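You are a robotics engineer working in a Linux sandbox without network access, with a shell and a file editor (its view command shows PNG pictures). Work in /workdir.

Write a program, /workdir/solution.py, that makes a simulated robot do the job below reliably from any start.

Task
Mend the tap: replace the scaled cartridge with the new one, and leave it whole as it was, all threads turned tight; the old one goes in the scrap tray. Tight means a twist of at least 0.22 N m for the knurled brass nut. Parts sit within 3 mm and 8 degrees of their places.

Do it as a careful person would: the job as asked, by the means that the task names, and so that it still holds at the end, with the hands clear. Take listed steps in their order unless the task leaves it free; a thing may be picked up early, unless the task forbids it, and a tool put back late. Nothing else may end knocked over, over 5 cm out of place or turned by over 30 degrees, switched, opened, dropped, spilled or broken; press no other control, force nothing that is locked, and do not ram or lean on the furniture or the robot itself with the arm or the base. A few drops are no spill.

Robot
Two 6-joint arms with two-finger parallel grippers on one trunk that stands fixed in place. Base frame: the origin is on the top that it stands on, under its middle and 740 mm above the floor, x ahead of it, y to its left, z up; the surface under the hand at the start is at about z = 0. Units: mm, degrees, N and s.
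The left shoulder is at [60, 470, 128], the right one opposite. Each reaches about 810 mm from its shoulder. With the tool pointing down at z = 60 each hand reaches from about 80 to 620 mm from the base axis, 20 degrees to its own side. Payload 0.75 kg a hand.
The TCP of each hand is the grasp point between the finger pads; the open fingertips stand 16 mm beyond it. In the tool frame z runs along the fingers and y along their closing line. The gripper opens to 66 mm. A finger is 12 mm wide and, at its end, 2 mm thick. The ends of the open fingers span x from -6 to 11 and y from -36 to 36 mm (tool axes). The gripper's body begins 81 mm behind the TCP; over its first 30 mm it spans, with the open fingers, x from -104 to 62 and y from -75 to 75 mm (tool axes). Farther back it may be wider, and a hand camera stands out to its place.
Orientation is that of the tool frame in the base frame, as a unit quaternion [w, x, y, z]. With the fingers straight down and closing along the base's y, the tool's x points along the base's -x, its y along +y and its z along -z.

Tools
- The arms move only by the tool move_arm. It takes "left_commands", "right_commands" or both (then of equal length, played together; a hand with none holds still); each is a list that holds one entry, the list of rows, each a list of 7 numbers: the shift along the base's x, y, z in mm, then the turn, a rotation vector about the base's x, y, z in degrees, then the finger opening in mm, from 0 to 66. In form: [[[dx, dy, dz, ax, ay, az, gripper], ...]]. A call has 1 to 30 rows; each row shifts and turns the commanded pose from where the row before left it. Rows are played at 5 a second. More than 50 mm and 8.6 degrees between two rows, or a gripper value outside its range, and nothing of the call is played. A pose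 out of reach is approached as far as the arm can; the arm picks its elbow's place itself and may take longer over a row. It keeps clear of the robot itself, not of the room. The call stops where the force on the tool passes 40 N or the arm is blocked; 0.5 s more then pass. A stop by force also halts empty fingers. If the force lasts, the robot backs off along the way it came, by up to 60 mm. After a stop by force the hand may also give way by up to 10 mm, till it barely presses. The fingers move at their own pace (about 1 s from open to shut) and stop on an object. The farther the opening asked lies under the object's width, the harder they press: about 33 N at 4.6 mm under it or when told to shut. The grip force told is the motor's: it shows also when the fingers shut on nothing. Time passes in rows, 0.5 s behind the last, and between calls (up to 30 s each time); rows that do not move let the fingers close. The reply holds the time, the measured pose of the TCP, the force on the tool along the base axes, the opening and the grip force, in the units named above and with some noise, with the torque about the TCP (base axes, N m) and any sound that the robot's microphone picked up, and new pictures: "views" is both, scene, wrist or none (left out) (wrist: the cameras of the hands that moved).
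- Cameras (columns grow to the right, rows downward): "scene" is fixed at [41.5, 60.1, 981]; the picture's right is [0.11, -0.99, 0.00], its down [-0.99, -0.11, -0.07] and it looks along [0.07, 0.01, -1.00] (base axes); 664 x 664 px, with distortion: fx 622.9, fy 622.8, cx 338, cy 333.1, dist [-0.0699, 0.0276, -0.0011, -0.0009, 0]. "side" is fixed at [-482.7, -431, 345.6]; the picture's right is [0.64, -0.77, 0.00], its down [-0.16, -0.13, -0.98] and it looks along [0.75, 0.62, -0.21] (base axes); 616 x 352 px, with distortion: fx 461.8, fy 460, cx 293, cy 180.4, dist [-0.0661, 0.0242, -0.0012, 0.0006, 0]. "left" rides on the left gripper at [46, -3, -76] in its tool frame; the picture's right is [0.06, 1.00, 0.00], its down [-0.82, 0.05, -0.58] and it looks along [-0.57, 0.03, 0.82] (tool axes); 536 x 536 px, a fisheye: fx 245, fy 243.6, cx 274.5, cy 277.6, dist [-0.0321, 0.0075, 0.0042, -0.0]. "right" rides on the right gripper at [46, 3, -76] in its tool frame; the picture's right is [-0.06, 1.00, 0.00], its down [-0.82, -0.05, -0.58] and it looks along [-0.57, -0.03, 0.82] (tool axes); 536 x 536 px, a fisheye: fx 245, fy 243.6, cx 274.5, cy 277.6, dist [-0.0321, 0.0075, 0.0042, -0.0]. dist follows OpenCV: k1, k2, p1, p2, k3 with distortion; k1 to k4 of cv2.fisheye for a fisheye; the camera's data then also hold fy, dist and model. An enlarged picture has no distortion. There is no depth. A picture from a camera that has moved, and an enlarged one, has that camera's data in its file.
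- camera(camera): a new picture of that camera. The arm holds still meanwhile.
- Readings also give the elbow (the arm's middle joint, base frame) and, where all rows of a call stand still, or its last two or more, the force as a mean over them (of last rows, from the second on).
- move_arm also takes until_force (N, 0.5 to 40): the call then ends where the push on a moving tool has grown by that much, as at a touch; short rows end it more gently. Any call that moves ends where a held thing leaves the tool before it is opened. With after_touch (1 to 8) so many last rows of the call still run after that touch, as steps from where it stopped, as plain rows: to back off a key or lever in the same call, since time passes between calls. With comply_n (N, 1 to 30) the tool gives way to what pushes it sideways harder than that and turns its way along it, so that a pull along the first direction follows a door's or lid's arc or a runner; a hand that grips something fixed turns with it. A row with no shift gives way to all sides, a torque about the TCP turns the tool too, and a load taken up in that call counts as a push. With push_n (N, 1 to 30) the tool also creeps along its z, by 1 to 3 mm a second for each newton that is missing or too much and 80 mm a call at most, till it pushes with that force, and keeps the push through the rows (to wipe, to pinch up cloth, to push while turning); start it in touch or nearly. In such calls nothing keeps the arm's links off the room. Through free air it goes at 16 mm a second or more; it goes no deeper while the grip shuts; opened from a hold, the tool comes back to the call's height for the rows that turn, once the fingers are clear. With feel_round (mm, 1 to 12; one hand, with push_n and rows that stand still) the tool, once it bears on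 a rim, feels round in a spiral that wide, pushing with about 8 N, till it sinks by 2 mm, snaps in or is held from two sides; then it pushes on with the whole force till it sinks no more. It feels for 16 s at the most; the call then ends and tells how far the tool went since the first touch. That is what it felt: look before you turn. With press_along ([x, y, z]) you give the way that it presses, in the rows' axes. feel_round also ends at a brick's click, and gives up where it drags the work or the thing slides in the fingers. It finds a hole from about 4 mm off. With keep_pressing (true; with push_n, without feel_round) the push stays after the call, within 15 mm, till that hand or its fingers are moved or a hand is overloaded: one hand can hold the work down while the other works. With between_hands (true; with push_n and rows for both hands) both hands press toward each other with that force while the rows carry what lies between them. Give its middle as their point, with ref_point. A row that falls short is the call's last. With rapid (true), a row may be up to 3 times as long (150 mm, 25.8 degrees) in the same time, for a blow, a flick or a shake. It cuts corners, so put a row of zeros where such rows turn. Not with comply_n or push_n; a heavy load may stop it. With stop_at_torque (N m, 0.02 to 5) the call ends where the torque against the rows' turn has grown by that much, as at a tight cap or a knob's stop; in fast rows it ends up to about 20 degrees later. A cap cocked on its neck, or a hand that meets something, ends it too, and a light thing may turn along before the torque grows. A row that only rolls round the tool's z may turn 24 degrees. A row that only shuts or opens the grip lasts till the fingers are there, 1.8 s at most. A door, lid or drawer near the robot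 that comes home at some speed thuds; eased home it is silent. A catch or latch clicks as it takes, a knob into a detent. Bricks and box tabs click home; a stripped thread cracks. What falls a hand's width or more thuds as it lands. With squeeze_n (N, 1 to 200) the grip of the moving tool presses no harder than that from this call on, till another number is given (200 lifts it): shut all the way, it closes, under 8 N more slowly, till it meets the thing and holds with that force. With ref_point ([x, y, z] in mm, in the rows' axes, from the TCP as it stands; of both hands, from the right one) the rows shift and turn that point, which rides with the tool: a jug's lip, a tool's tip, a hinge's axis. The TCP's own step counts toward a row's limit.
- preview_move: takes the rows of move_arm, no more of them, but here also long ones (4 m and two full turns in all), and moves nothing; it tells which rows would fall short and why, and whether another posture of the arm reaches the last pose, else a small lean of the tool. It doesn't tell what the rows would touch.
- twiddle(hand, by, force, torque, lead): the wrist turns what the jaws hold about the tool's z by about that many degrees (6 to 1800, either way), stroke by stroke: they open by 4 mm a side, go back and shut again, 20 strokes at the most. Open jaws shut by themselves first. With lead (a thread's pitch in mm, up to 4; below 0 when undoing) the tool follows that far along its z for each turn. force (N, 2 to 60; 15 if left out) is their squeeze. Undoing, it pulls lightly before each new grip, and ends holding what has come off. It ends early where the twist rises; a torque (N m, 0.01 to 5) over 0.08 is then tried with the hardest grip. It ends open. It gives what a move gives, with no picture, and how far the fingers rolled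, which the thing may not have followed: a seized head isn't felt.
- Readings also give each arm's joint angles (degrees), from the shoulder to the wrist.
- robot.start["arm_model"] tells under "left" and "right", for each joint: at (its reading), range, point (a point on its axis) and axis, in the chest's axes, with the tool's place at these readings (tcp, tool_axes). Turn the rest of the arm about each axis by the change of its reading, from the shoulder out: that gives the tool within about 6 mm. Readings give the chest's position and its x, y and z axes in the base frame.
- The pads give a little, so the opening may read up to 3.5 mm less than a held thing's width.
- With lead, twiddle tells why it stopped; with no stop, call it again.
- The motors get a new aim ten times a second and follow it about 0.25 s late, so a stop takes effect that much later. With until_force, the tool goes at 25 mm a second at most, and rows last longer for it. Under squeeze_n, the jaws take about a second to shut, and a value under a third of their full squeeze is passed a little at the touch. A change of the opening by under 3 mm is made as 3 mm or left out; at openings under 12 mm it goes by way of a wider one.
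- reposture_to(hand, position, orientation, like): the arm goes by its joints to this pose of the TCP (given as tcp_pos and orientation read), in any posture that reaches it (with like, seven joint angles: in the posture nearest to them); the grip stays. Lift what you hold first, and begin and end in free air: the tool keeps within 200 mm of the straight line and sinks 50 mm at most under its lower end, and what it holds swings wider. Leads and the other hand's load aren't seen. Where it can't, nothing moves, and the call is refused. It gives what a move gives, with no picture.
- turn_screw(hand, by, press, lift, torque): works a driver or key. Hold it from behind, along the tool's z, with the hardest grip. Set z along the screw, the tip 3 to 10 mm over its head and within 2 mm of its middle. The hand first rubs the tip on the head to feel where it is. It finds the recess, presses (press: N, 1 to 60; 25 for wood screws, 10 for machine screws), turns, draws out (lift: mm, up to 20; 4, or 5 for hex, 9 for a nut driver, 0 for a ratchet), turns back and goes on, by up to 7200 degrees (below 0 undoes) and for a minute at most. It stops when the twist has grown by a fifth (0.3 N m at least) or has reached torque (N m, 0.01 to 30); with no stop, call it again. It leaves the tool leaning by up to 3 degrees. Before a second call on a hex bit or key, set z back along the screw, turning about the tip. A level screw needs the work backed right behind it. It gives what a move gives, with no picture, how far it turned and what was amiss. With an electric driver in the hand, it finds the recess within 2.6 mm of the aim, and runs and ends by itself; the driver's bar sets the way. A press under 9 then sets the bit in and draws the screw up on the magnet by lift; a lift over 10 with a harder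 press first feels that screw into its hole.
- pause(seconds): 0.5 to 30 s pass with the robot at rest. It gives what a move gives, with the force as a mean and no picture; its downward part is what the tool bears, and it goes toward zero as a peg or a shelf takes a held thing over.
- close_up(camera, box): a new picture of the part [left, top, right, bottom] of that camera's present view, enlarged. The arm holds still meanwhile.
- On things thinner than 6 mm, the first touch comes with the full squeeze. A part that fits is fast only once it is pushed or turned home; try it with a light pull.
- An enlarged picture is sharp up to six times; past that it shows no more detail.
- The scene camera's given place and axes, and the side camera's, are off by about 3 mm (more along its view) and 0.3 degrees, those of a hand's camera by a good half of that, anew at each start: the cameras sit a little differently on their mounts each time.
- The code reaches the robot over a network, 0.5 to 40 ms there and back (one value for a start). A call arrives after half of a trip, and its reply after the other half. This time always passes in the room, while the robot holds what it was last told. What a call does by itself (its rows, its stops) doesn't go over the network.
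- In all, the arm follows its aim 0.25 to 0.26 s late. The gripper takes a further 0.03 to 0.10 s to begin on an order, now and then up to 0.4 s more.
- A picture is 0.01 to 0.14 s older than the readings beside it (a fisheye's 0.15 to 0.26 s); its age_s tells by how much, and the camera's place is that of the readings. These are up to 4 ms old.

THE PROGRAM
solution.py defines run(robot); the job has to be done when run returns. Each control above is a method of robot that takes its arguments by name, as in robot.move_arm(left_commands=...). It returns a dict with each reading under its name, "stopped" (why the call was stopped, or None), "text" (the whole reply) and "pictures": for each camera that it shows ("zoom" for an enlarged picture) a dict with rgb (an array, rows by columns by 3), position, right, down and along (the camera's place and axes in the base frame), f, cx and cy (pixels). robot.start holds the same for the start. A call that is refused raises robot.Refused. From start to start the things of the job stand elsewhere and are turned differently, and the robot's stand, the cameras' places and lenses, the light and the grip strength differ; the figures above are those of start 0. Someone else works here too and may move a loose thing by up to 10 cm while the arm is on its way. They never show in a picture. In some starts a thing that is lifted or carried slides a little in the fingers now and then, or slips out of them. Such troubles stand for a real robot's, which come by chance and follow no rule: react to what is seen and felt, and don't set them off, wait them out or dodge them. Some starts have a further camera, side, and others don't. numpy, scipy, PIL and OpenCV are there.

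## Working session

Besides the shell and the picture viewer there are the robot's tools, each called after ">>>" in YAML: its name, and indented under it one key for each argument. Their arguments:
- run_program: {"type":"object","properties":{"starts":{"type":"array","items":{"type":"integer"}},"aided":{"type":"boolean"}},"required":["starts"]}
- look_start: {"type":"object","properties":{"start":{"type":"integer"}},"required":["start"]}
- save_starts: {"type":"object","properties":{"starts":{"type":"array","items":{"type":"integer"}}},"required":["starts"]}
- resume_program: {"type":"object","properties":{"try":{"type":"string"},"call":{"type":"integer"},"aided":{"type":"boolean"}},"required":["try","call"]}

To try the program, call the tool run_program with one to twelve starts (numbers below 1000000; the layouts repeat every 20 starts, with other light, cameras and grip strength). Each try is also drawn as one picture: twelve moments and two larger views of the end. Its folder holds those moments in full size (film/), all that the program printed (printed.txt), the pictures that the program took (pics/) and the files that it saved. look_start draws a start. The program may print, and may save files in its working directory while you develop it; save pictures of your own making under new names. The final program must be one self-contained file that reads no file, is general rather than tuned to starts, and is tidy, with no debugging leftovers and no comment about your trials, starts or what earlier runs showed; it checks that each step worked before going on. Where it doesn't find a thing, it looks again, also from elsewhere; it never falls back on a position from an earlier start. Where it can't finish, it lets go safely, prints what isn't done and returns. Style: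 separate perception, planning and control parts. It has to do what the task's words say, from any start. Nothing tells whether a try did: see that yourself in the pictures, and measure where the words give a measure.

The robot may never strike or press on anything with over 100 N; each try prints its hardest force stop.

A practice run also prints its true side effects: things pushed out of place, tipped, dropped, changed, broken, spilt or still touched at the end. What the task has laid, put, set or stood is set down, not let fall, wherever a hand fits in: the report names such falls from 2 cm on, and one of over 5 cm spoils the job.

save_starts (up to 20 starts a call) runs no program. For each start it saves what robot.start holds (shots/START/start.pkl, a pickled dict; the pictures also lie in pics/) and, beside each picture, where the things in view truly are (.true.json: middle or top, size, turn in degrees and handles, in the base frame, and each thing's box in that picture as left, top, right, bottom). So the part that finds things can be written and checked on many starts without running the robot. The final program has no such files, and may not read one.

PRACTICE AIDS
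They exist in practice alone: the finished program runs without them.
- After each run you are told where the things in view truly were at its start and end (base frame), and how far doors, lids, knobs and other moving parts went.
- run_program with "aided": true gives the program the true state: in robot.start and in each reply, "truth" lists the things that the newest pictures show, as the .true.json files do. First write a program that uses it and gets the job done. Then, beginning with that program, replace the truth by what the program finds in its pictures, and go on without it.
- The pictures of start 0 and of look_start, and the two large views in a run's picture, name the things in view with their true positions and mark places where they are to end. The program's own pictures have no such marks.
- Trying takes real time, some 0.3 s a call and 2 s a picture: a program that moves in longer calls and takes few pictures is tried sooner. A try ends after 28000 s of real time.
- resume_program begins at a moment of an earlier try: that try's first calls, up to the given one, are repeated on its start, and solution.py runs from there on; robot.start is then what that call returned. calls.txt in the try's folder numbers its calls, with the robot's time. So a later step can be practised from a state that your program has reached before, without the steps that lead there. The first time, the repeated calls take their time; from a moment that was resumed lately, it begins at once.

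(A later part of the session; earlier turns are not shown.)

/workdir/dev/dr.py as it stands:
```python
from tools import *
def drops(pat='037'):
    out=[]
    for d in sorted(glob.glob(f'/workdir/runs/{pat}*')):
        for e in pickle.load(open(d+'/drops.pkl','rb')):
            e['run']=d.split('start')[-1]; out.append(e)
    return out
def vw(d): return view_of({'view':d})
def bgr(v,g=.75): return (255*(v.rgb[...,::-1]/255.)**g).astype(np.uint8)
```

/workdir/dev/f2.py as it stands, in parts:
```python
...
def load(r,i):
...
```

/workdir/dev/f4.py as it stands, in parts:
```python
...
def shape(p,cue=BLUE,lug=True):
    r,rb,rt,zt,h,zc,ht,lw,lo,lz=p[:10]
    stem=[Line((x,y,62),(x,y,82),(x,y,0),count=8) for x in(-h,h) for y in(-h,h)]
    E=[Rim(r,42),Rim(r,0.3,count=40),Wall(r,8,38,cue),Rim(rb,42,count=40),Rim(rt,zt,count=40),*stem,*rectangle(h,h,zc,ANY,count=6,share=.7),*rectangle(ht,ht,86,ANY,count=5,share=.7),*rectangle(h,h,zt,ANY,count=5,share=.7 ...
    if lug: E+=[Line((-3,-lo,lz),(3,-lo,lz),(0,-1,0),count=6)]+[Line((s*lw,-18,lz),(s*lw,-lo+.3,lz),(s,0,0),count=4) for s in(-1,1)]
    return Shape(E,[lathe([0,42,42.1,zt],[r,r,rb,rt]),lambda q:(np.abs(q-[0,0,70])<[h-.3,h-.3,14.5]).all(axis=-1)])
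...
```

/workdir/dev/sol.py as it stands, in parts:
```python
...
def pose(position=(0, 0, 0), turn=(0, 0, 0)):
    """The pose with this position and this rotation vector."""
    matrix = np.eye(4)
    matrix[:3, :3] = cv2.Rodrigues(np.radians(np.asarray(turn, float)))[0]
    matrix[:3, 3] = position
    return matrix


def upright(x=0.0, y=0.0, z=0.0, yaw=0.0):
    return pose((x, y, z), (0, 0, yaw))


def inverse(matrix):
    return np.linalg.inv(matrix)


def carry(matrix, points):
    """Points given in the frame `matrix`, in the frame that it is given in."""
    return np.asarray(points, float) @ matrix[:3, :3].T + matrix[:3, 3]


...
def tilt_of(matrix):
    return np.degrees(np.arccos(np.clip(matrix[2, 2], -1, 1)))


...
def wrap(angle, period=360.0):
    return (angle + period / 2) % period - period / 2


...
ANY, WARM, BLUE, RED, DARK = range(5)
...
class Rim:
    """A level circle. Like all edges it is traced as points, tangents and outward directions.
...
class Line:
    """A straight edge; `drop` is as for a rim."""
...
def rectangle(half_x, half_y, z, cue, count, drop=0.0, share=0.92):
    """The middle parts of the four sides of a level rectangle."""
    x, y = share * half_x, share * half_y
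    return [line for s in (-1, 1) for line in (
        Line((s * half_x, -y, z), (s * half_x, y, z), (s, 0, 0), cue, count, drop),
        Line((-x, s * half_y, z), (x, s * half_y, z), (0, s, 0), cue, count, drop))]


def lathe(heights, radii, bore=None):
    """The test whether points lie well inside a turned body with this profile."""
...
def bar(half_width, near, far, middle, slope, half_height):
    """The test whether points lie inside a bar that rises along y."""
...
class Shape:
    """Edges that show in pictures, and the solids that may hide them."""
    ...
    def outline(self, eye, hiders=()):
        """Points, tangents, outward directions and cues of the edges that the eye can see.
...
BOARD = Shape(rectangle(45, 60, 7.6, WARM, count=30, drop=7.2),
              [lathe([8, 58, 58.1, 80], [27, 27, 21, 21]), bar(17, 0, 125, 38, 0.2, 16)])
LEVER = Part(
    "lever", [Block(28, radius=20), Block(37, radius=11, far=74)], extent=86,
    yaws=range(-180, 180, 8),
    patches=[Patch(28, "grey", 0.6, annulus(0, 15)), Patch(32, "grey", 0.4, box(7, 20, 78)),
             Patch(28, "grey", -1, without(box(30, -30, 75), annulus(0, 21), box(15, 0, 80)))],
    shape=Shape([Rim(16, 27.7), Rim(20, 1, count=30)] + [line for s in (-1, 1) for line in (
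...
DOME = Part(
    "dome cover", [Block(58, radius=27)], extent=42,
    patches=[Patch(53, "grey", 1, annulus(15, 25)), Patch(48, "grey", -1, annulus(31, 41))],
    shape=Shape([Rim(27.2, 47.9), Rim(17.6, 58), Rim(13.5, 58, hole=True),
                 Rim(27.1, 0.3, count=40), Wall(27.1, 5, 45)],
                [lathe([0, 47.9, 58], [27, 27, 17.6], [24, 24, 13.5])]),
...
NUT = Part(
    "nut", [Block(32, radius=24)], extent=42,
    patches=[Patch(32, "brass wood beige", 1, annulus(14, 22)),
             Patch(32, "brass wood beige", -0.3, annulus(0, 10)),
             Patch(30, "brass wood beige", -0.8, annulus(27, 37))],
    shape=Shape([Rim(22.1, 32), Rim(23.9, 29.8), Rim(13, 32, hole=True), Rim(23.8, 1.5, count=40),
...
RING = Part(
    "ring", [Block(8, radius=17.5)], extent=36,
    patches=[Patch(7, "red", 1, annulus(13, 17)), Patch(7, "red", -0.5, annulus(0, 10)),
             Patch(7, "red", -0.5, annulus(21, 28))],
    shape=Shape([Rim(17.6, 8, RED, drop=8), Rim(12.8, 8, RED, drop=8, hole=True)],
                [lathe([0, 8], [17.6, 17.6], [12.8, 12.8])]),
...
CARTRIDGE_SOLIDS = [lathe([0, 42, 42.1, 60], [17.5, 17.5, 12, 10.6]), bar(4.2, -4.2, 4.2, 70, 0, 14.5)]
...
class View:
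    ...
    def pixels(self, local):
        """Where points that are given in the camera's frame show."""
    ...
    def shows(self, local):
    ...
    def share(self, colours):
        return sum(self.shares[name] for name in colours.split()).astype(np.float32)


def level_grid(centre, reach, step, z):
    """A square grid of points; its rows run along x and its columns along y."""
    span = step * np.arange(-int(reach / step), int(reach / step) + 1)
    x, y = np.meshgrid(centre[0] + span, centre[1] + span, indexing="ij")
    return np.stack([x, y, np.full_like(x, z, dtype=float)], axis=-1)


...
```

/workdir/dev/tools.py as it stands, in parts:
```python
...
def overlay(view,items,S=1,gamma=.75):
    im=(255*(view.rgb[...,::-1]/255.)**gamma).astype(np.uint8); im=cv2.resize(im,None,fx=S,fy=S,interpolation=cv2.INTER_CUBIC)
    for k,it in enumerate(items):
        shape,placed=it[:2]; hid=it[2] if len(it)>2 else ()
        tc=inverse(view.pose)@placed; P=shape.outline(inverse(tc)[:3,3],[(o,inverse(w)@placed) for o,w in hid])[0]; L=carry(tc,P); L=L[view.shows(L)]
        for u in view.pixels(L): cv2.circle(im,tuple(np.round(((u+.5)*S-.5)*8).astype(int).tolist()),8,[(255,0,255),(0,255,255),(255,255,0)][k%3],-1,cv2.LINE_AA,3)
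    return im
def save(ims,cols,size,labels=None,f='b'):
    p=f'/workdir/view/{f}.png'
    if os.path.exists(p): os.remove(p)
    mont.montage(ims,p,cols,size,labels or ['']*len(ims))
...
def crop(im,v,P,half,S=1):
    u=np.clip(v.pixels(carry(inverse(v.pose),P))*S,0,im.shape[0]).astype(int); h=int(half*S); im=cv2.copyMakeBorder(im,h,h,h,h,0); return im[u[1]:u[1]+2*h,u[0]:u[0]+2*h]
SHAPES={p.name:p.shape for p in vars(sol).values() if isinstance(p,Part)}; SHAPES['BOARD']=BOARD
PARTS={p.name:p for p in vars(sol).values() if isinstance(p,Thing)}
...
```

View /workdir/view/b.png

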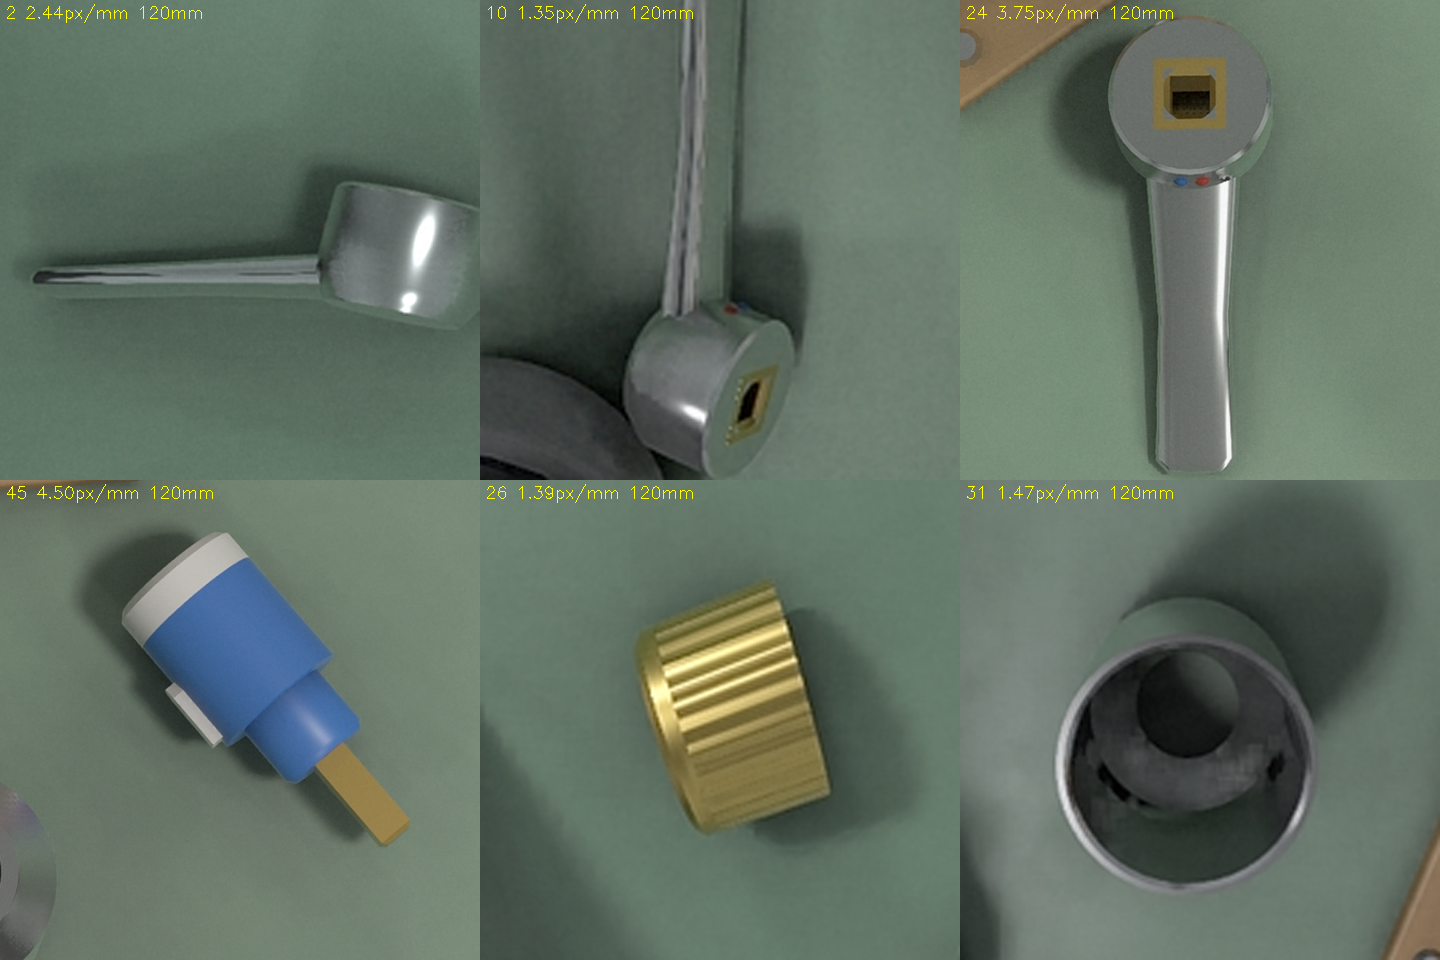

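```bash
cd /workdir/dev; cat > fall.py <<'E'
from dr import *
import time
@dataclass
class Rod:
    start: tuple
    end: tuple
    first: tuple
    last: tuple
    cue: int = ANY
    count: int = 10
    def trace(self, eye):
        middle=np.linspace(self.start,self.end,self.count,dtype=float); radii=np.linspace(self.first,self.last,self.count,dtype=float)
        along=middle[-1]-middle[0]; along/=np.linalg.norm(along)
        axes=np.array([[1,0,0],np.cross(along,[1,0,0])])
        seen=(eye-middle)@axes.T/radii
        half=np.arccos(np.minimum(1/np.linalg.norm(seen,axis=1),1))
        angle=np.arctan2(seen[:,1],seen[:,0])+np.array([[-1],[1]])*half
        out=((np.stack([np.cos(angle),np.sin(angle)],axis=-1)*radii)@axes)
        return (middle+out).reshape(-1,3),np.tile(along,(2*self.count,1)),out.reshape(-1,3)
def W(r0,z0,r1,z1,n=8): return Rod((0,0,z0),(0,0,z1),(r0,r0),(r1,r1),count=n)
SH={}
SH['lever']=Shape([Rim(16,27.7,count=30),Rim(19.6,0.3,count=40),W(19.6,2,18,22,5),Rod((0,20,22.7),(0,82,34),(9.8,4.8),(9,2.6),count=20),Line((-7,84,34),(7,84,34),(0,1,0),count=4),*rectangle(8.5,8.5,0,ANY,4,share=.7)],[lathe([0,22,27.7],[19.5,18,16]),bar(8,12,84,19,.18,2)])
SH['dome cover']=Shape([Rim(27.2,47.9,count=40),Rim(17.6,58,count=30),Rim(13.5,58,hole=True,count=24),Rim(27.1,.3,count=40),Rim(25,0,hole=True,count=40),W(26.8,3,26.8,45,10),W(26,49,18.5,57,3)],DOME.shape.solids)
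SH['nut']=Shape([Rim(22.1,32,count=40),Rim(23.9,29.8,count=40),Rim(13,32,hole=True,count=24),Rim(23.8,.3,count=40),Rim(21,0,hole=True,count=40),W(23.8,2,23.8,28,7)],NUT.shape.solids)
SH['ring']=Shape([Rim(17.6,8,count=30),Rim(17.6,0,count=30),Rim(12.8,8,hole=True,count=24),Rim(12.8,0,hole=True,count=24),W(17.6,1,17.6,7,2)],RING.shape.solids)
SH['new cartridge']=SH['scaled cartridge']=Shape([Rim(17.65,42,count=30),Rim(17.65,.3,count=30),W(17.65,2,17.65,40,10),Rim(12.1,42,count=20),Rim(10.7,60,count=20),W(12,44,11.5,58,4),W(5.3,62,5.3,85,6),Rim(5,86,count=8)],CARTRIDGE_SOLIDS)
COL={'lever':'grey','dome cover':'grey','nut':'brass wood beige','ring':'red','new cartridge':'blue brass wood grey','scaled cartridge':'beige wood grey brass'}
def body(part):
    P=np.random.default_rng(0).uniform((-30,-30,0),(30,90,90),(40000,3)); P=P[np.any([s(P) for s in SH[part.name].solids],axis=0)]
    return P
def gaps(view,lo=.012):
    L=np.log(cv2.GaussianBlur(view.smooth,(0,0),.8)+12)
    dx,dy=(cv2.Sobel(L,cv2.CV_32F,*o)/8 for o in((1,0),(0,1)))
    e=cv2.Canny((dx*4000).astype(np.int16),(dy*4000).astype(np.int16),lo*4000,2*lo*4000,L2gradient=True)>0
    a=np.degrees(np.angle(np.square(dx+1j*dy).sum(-1)))/2
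    return np.stack([cv2.distanceTransform((~(e&(np.abs(wrap(a-k*15,180))<15))).astype(np.uint8),cv2.DIST_L2,3) for k in range(12)])
def attitudes(part,maxtilt=180):
    if part is LEVER: return [upright(yaw=y)@pose(turn=(0,r,0)) for r in range(-150,181,30) if abs(r)<=maxtilt for y in range(0,360,10)]
    out=[]
    for t in range(0,min(maxtilt,90 if part is RING else 180)+1,15):
        n=max(int(24*np.sin(np.radians(t))),1); out+=[upright(yaw=360*k/n)@pose(turn=(0,t,0)) for k in range(n)]
    return out
BASE=.4; CW=.3
def rate(views,part,placed,shifts,tol,hiders,pts):
    total=0; tl=0
    for v in views:
        tc=inverse(v.pose)@placed
        P,T,_,_=SH[part.name].outline(inverse(tc)[:3,3],[(o,inverse(w)@placed) for o,w in hiders])
        ok=v.shows(carry(tc,P)); P,T=P[ok],T[ok]
        if len(P)<10: continue
        u=v.pixels(carry(tc,P)); t=v.pixels(carry(tc,P+T))-u; scale=v.focal[0]/tc[2,3]
        k=np.round((np.degrees(np.arctan2(t[:,1],t[:,0]))+90)/15).astype(int)%12
        w=np.linalg.norm(t,axis=1)/scale
        mid=carry(placed,pts.mean(0)); d=v.pixels(carry(inverse(v.pose),mid+shifts))-v.pixels(carry(inverse(v.pose),mid))
        def at(u): return np.moveaxis(np.clip(np.round(u+d[:,None]),0,v.size-1).astype(int),-1,0)[::-1]
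        s=np.exp(-.5*np.square(v.gaps[(k,*at(u))]/(tol*scale)))
        c=v.col[tuple(at(v.pixels(carry(tc,pts))))].mean(1)
        total=total+(s-BASE+CW*(c[:,None]-.7))@w; tl+=w.sum()
    return total+np.zeros(len(shifts)),tl
def grid(reach,step,zs): 
    g=level_grid((0,0),reach,step,0).reshape(-1,3); return np.vstack([g+[0,0,z] for z in zs])
def find(views,part,xy,ontap,hiders):
    B=body(part); pts=B[:60]; mid=B.mean(0); res=[]
    for v in views: v.gaps=gaps(v); v.col=v.share(COL[part.name])
    sh=grid(21,3,np.arange(0,49,8) if ontap else (0,8))
    for A in attitudes(part,60 if ontap else 180):
        z=part.seat+mid[2] if ontap else carry(A,mid)[2]-carry(A,B)[:,2].min()+.7
        P=pose((*xy,z))@A@pose(-mid)
        s,_=rate(views,part,P,sh,2.5,hiders,pts); res.append((s.max(),pose(sh[s.argmax()])@P))
    res.sort(key=lambda r:-r[0]); out=[]; rng=np.random.default_rng(0)
    for s,P in res[:8]:
        for size,tol in ((8,2),(5,1.5),(3,1.2)):
            best=(-1e9,P,1)
            sh=grid(size/2,size/4,np.arange(-1,2)*size/3)
            for n in range(14):
                Q=best[1]@pose(mid)@pose(turn=rng.normal(0,size*.6,3)*(n>0))@pose(-mid)
                s,tl=rate(views,part,Q,sh,tol,hiders,pts)
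                if s.max()>best[0]: best=(s.max(),pose(sh[s.argmax()])@Q,tl)
            P=best[1]
        out.append(best)
    out.sort(key=lambda r:-r[0]); return out
CEN={'lever':(0,32,18.5)}
def one(i,D,nv=2):
    e=D[i]; part=PARTS[e['part']]; t=e['truth']; c=np.array(t['centre']); views=[vw(d) for d in e['views'][:nv]]
    pl=e['places']; ontap=c[2]>60
    hid=[(BOARD,pl['tap'])]+[(SHAPES[n],pl[n]) for n in e['fitted']]
    xy=pl['tap'][:2,3] if ontap else c[:2]+np.random.default_rng(i).uniform(-8,8,2)
    if part is LEVER and not ontap: pass
    t0=time.time(); out=find(views,part,xy,ontap,hid); s,P,tl=out[0]
    other=[o for o in out if np.degrees(np.arccos(min(o[1][:3,2]@P[:3,2],1)))>25]
    err=carry(P,CEN.get(part.name,(0,0,part.height/2)))-c
    txt=f"{i} {part.name[:7]} true t{t['tilt']} got t{tilt_of(P):.0f} err {np.round(err)} s{s:.0f} mean{s/tl:.2f} other {other[0][0] if other else 0:.0f} {time.time()-t0:.0f}s"
    return txt,crop(overlay(views[0],[(SH[part.name],P,hid)]),views[0],c,130)
if __name__=='__main__':
    from multiprocessing import Pool
    D=drops(); idx=[int(a) for a in sys.argv[1:]] or range(len(D))
    def f(i): return one(i,D)
    R=Pool(2).map(f,idx,1)
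    for r in R: print(r[0])
    save([r[1] for r in R],8,200,[str(i) for i in idx])
E
OMP_NUM_THREADS=1 python fall.py
```

```text
0 lever true t174 got t173 err [-0.  2.  0.] s90 mean0.42 other 48 16s
1 dome co true t29 got t29 err [-1.  1.  0.] s103 mean0.37 other -2 9s
2 lever true t88 got t72 err [ 9. 11. 25.] s15 mean0.16 other 3 15s
3 dome co true t90 got t89 err [-5. -2.  1.] s46 mean0.31 other 31 13s
4 nut true t180 got t179 err [-4. -2. -1.] s108 mean0.44 other 96 10s
5 ring true t0 got t7 err [-6. -2.  1.] s74 mean0.49 other 0 5s
6 scaled  true t3 got t4 err [-5. -2. -4.] s66 mean0.36 other 0 6s
7 new car true t90 got t90 err [-5. -3. -2.] s71 mean0.47 other 21 7s
8 lever true t174 got t172 err [ 2. -4. -0.] s86 mean0.45 other 33 17s
9 nut true t12 got t13 err [ 1. -4. -1.] s169 mean0.60 other 0 9s
10 lever true t124 got t123 err [-0.  0.  6.] s64 mean0.36 other 29 16s
11 dome co true t90 got t91 err [-2. -5.  1.] s67 mean0.36 other 29 12s
12 nut true t180 got t178 err [-2. -1.  4.] s125 mean0.51 other 106 10s
13 ring true t0 got t6 err [-1. -1.  1.] s109 mean0.59 other 0 5s
14 scaled  true t90 got t88 err [-1.  0.  2.] s72 mean0.39 other 18 7s
15 new car true t90 got t92 err [-3. -2. -1.] s78 mean0.45 other 9 7s
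16 lever true t0 got t9 err [-1. -4. -3.] s93 mean0.43 other 56 16s
17 dome co true t90 got t107 err [  0. -10.  14.] s-4 mean-0.03 other -9 11s
18 nut true t39 got t38 err [-3. -3.  1.] s134 mean0.52 other 45 9s
19 lever true t174 got t170 err [2. 5. 1.] s91 mean0.44 other 49 15s
20 dome co true t90 got t87 err [4. 3. 1.] s55 mean0.31 other 16 10s
21 nut true t12 got t13 err [3. 3. 1.] s165 mean0.59 other 58 10s
22 lever true t174 got t164 err [ 4. -7. 17.] s80 mean0.39 other 53 15s
23 dome co true t31 got t31 err [-4. -4.  1.] s110 mean0.36 other -29 9s
24 lever true t174 got t172 err [ 2.  3. -1.] s93 mean0.45 other 40 13s
25 dome co true t0 got t1 err [0. 3. 0.] s153 mean0.51 other 0 9s
26 nut true t90 got t92 err [-1.  4. -3.] s84 mean0.48 other 75 10s
27 ring true t0 got t9 err [1. 4. 1.] s113 mean0.59 other 0 5s
28 scaled  true t90 got t3 err [-10.  -8.  16.] s36 mean0.16 other 0 7s
29 new car true t0 got t1 err [-1.  4.  0.] s84 mean0.39 other 0 7s
30 lever true t174 got t174 err [-4. -3. -1.] s90 mean0.44 other 52 16s
31 dome co true t180 got t180 err [-3. -3.  3.] s86 mean0.36 other 15 11s
32 nut true t180 got t180 err [-6.  1.  0.] s122 mean0.50 other 110 11s
33 ring true t180 got t6 err [-5.  0.  3.] s97 mean0.51 other 0 5s
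34 scaled  true t19 got t20 err [-3.  1.  1.] s77 mean0.39 other 43 5s
35 dome co true t0 got t0 err [-31. -29.  -5.] s0 meannan other 0 8s
36 nut true t58 got t6 err [  8.   1. -15.] s71 mean0.26 other 61 8s
37 lever true t0 got t4 err [ 1.  2. -3.] s109 mean0.52 other 67 13s
38 dome co true t0 got t33 err [ 6.  4. 18.] s35 mean0.11 other 23 9s
39 new car true t0 got t1 err [1. 1. 1.] s98 mean0.44 other 0 6s
40 lever true t170 got t170 err [-0. -6.  0.] s92 mean0.43 other 47 16s
41 dome co true t0 got t1 err [-2. -4. -0.] s126 mean0.42 other 0 11s
42 nut true t0 got t5 err [ 1. -1. -0.] s130 mean0.47 other 75 9s
43 ring true t0 got t5 err [-2. -4.  1.] s75 mean0.51 other 0 4s
44 scaled  true t0 got t1 err [-2. -4. -0.] s75 mean0.40 other 0 4s
45 new car true t90 got t92 err [-3. -3.  1.] s68 mean0.39 other 26 6s/workdir/dev/fall.py:92: RuntimeWarning: invalid value encountered in scalar divide
  txt=f"{i} {part.name[:7]} true t{t['tilt']} got t{tilt_of(P):.0f} err {np.round(err)} s{s:.0f} mean{s/tl:.2f} other {other[0][0] if other else 0:.0f} {time.time()-t0:.0f}s"
```

View /workdir/view/b.png

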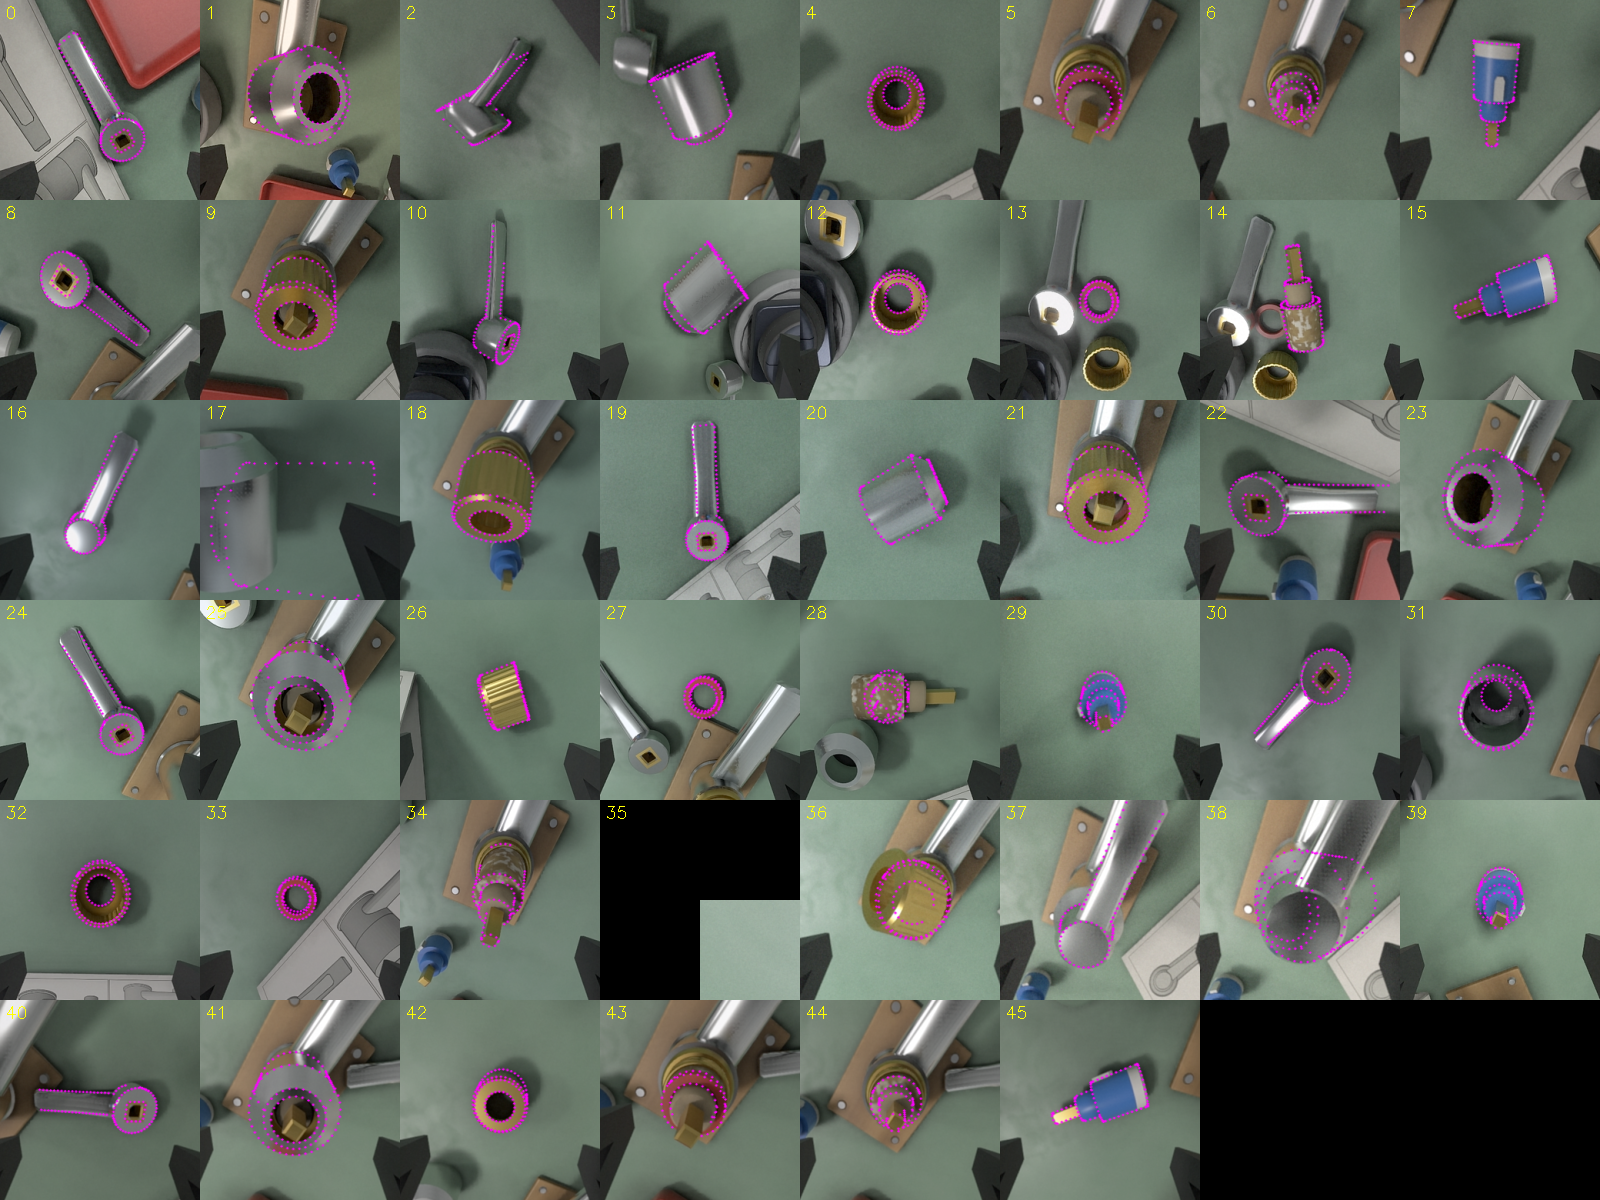

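```bash
cd /workdir/dev; python - <<'E'
from dr import *
for run,key in (('16','dome'),('2','scaled'),('2','nut'),('14','dome'),('17','dome'),('10','dome')):
    R=pickle.load(open(f'/workdir/runs/037_start{run}/replies.pkl','rb')); last=None; out=[]
    for n,r in R:
        if r.get('pictures'):
            for t in r.get('truth',[]):
                if key in t['name'] and t.get('tilt',0)>80 and (t['centre'])!=last: last=t['centre']; out.append(f"t{r.get('time','?')}:{t['centre'][:2]}")
    print(run,key,*out)
D=drops(); ims=[]
for i in (28,36,2):
    for d in D[i]['views']:
        v=vw(d); ims.append(crop(bgr(v),v,np.array(D[i]['truth']['centre']),200)); print(i,v.pose[:3,3])
save(ims,9,170)
E
```

```text
16 dome t?:[431.0, 37.0] t?:[453.0, 61.0]
2 scaled t?:[398.0, 187.0]
2 nut t?:[555.0, 325.0]
14 dome t?:[75.0, -37.0] t?:[76.0, -37.0] t?:[136.0, -126.0]
17 dome t?:[282.0, -4.0]
10 dome t?:[77.0, 212.0]
28 [365.18 207.18 233.2 ]
28 [384.76 134.72 233.  ]
28 [438.71 202.31 237.45]
36 [237.65 137.78 288.05]
36 [231.97  56.85 290.52]
36 [306.52 104.35 284.55]
2 [132.66 424.01 238.11]
2 [132.95 419.43 117.81]
2 [132.24 419.64 117.32]
```

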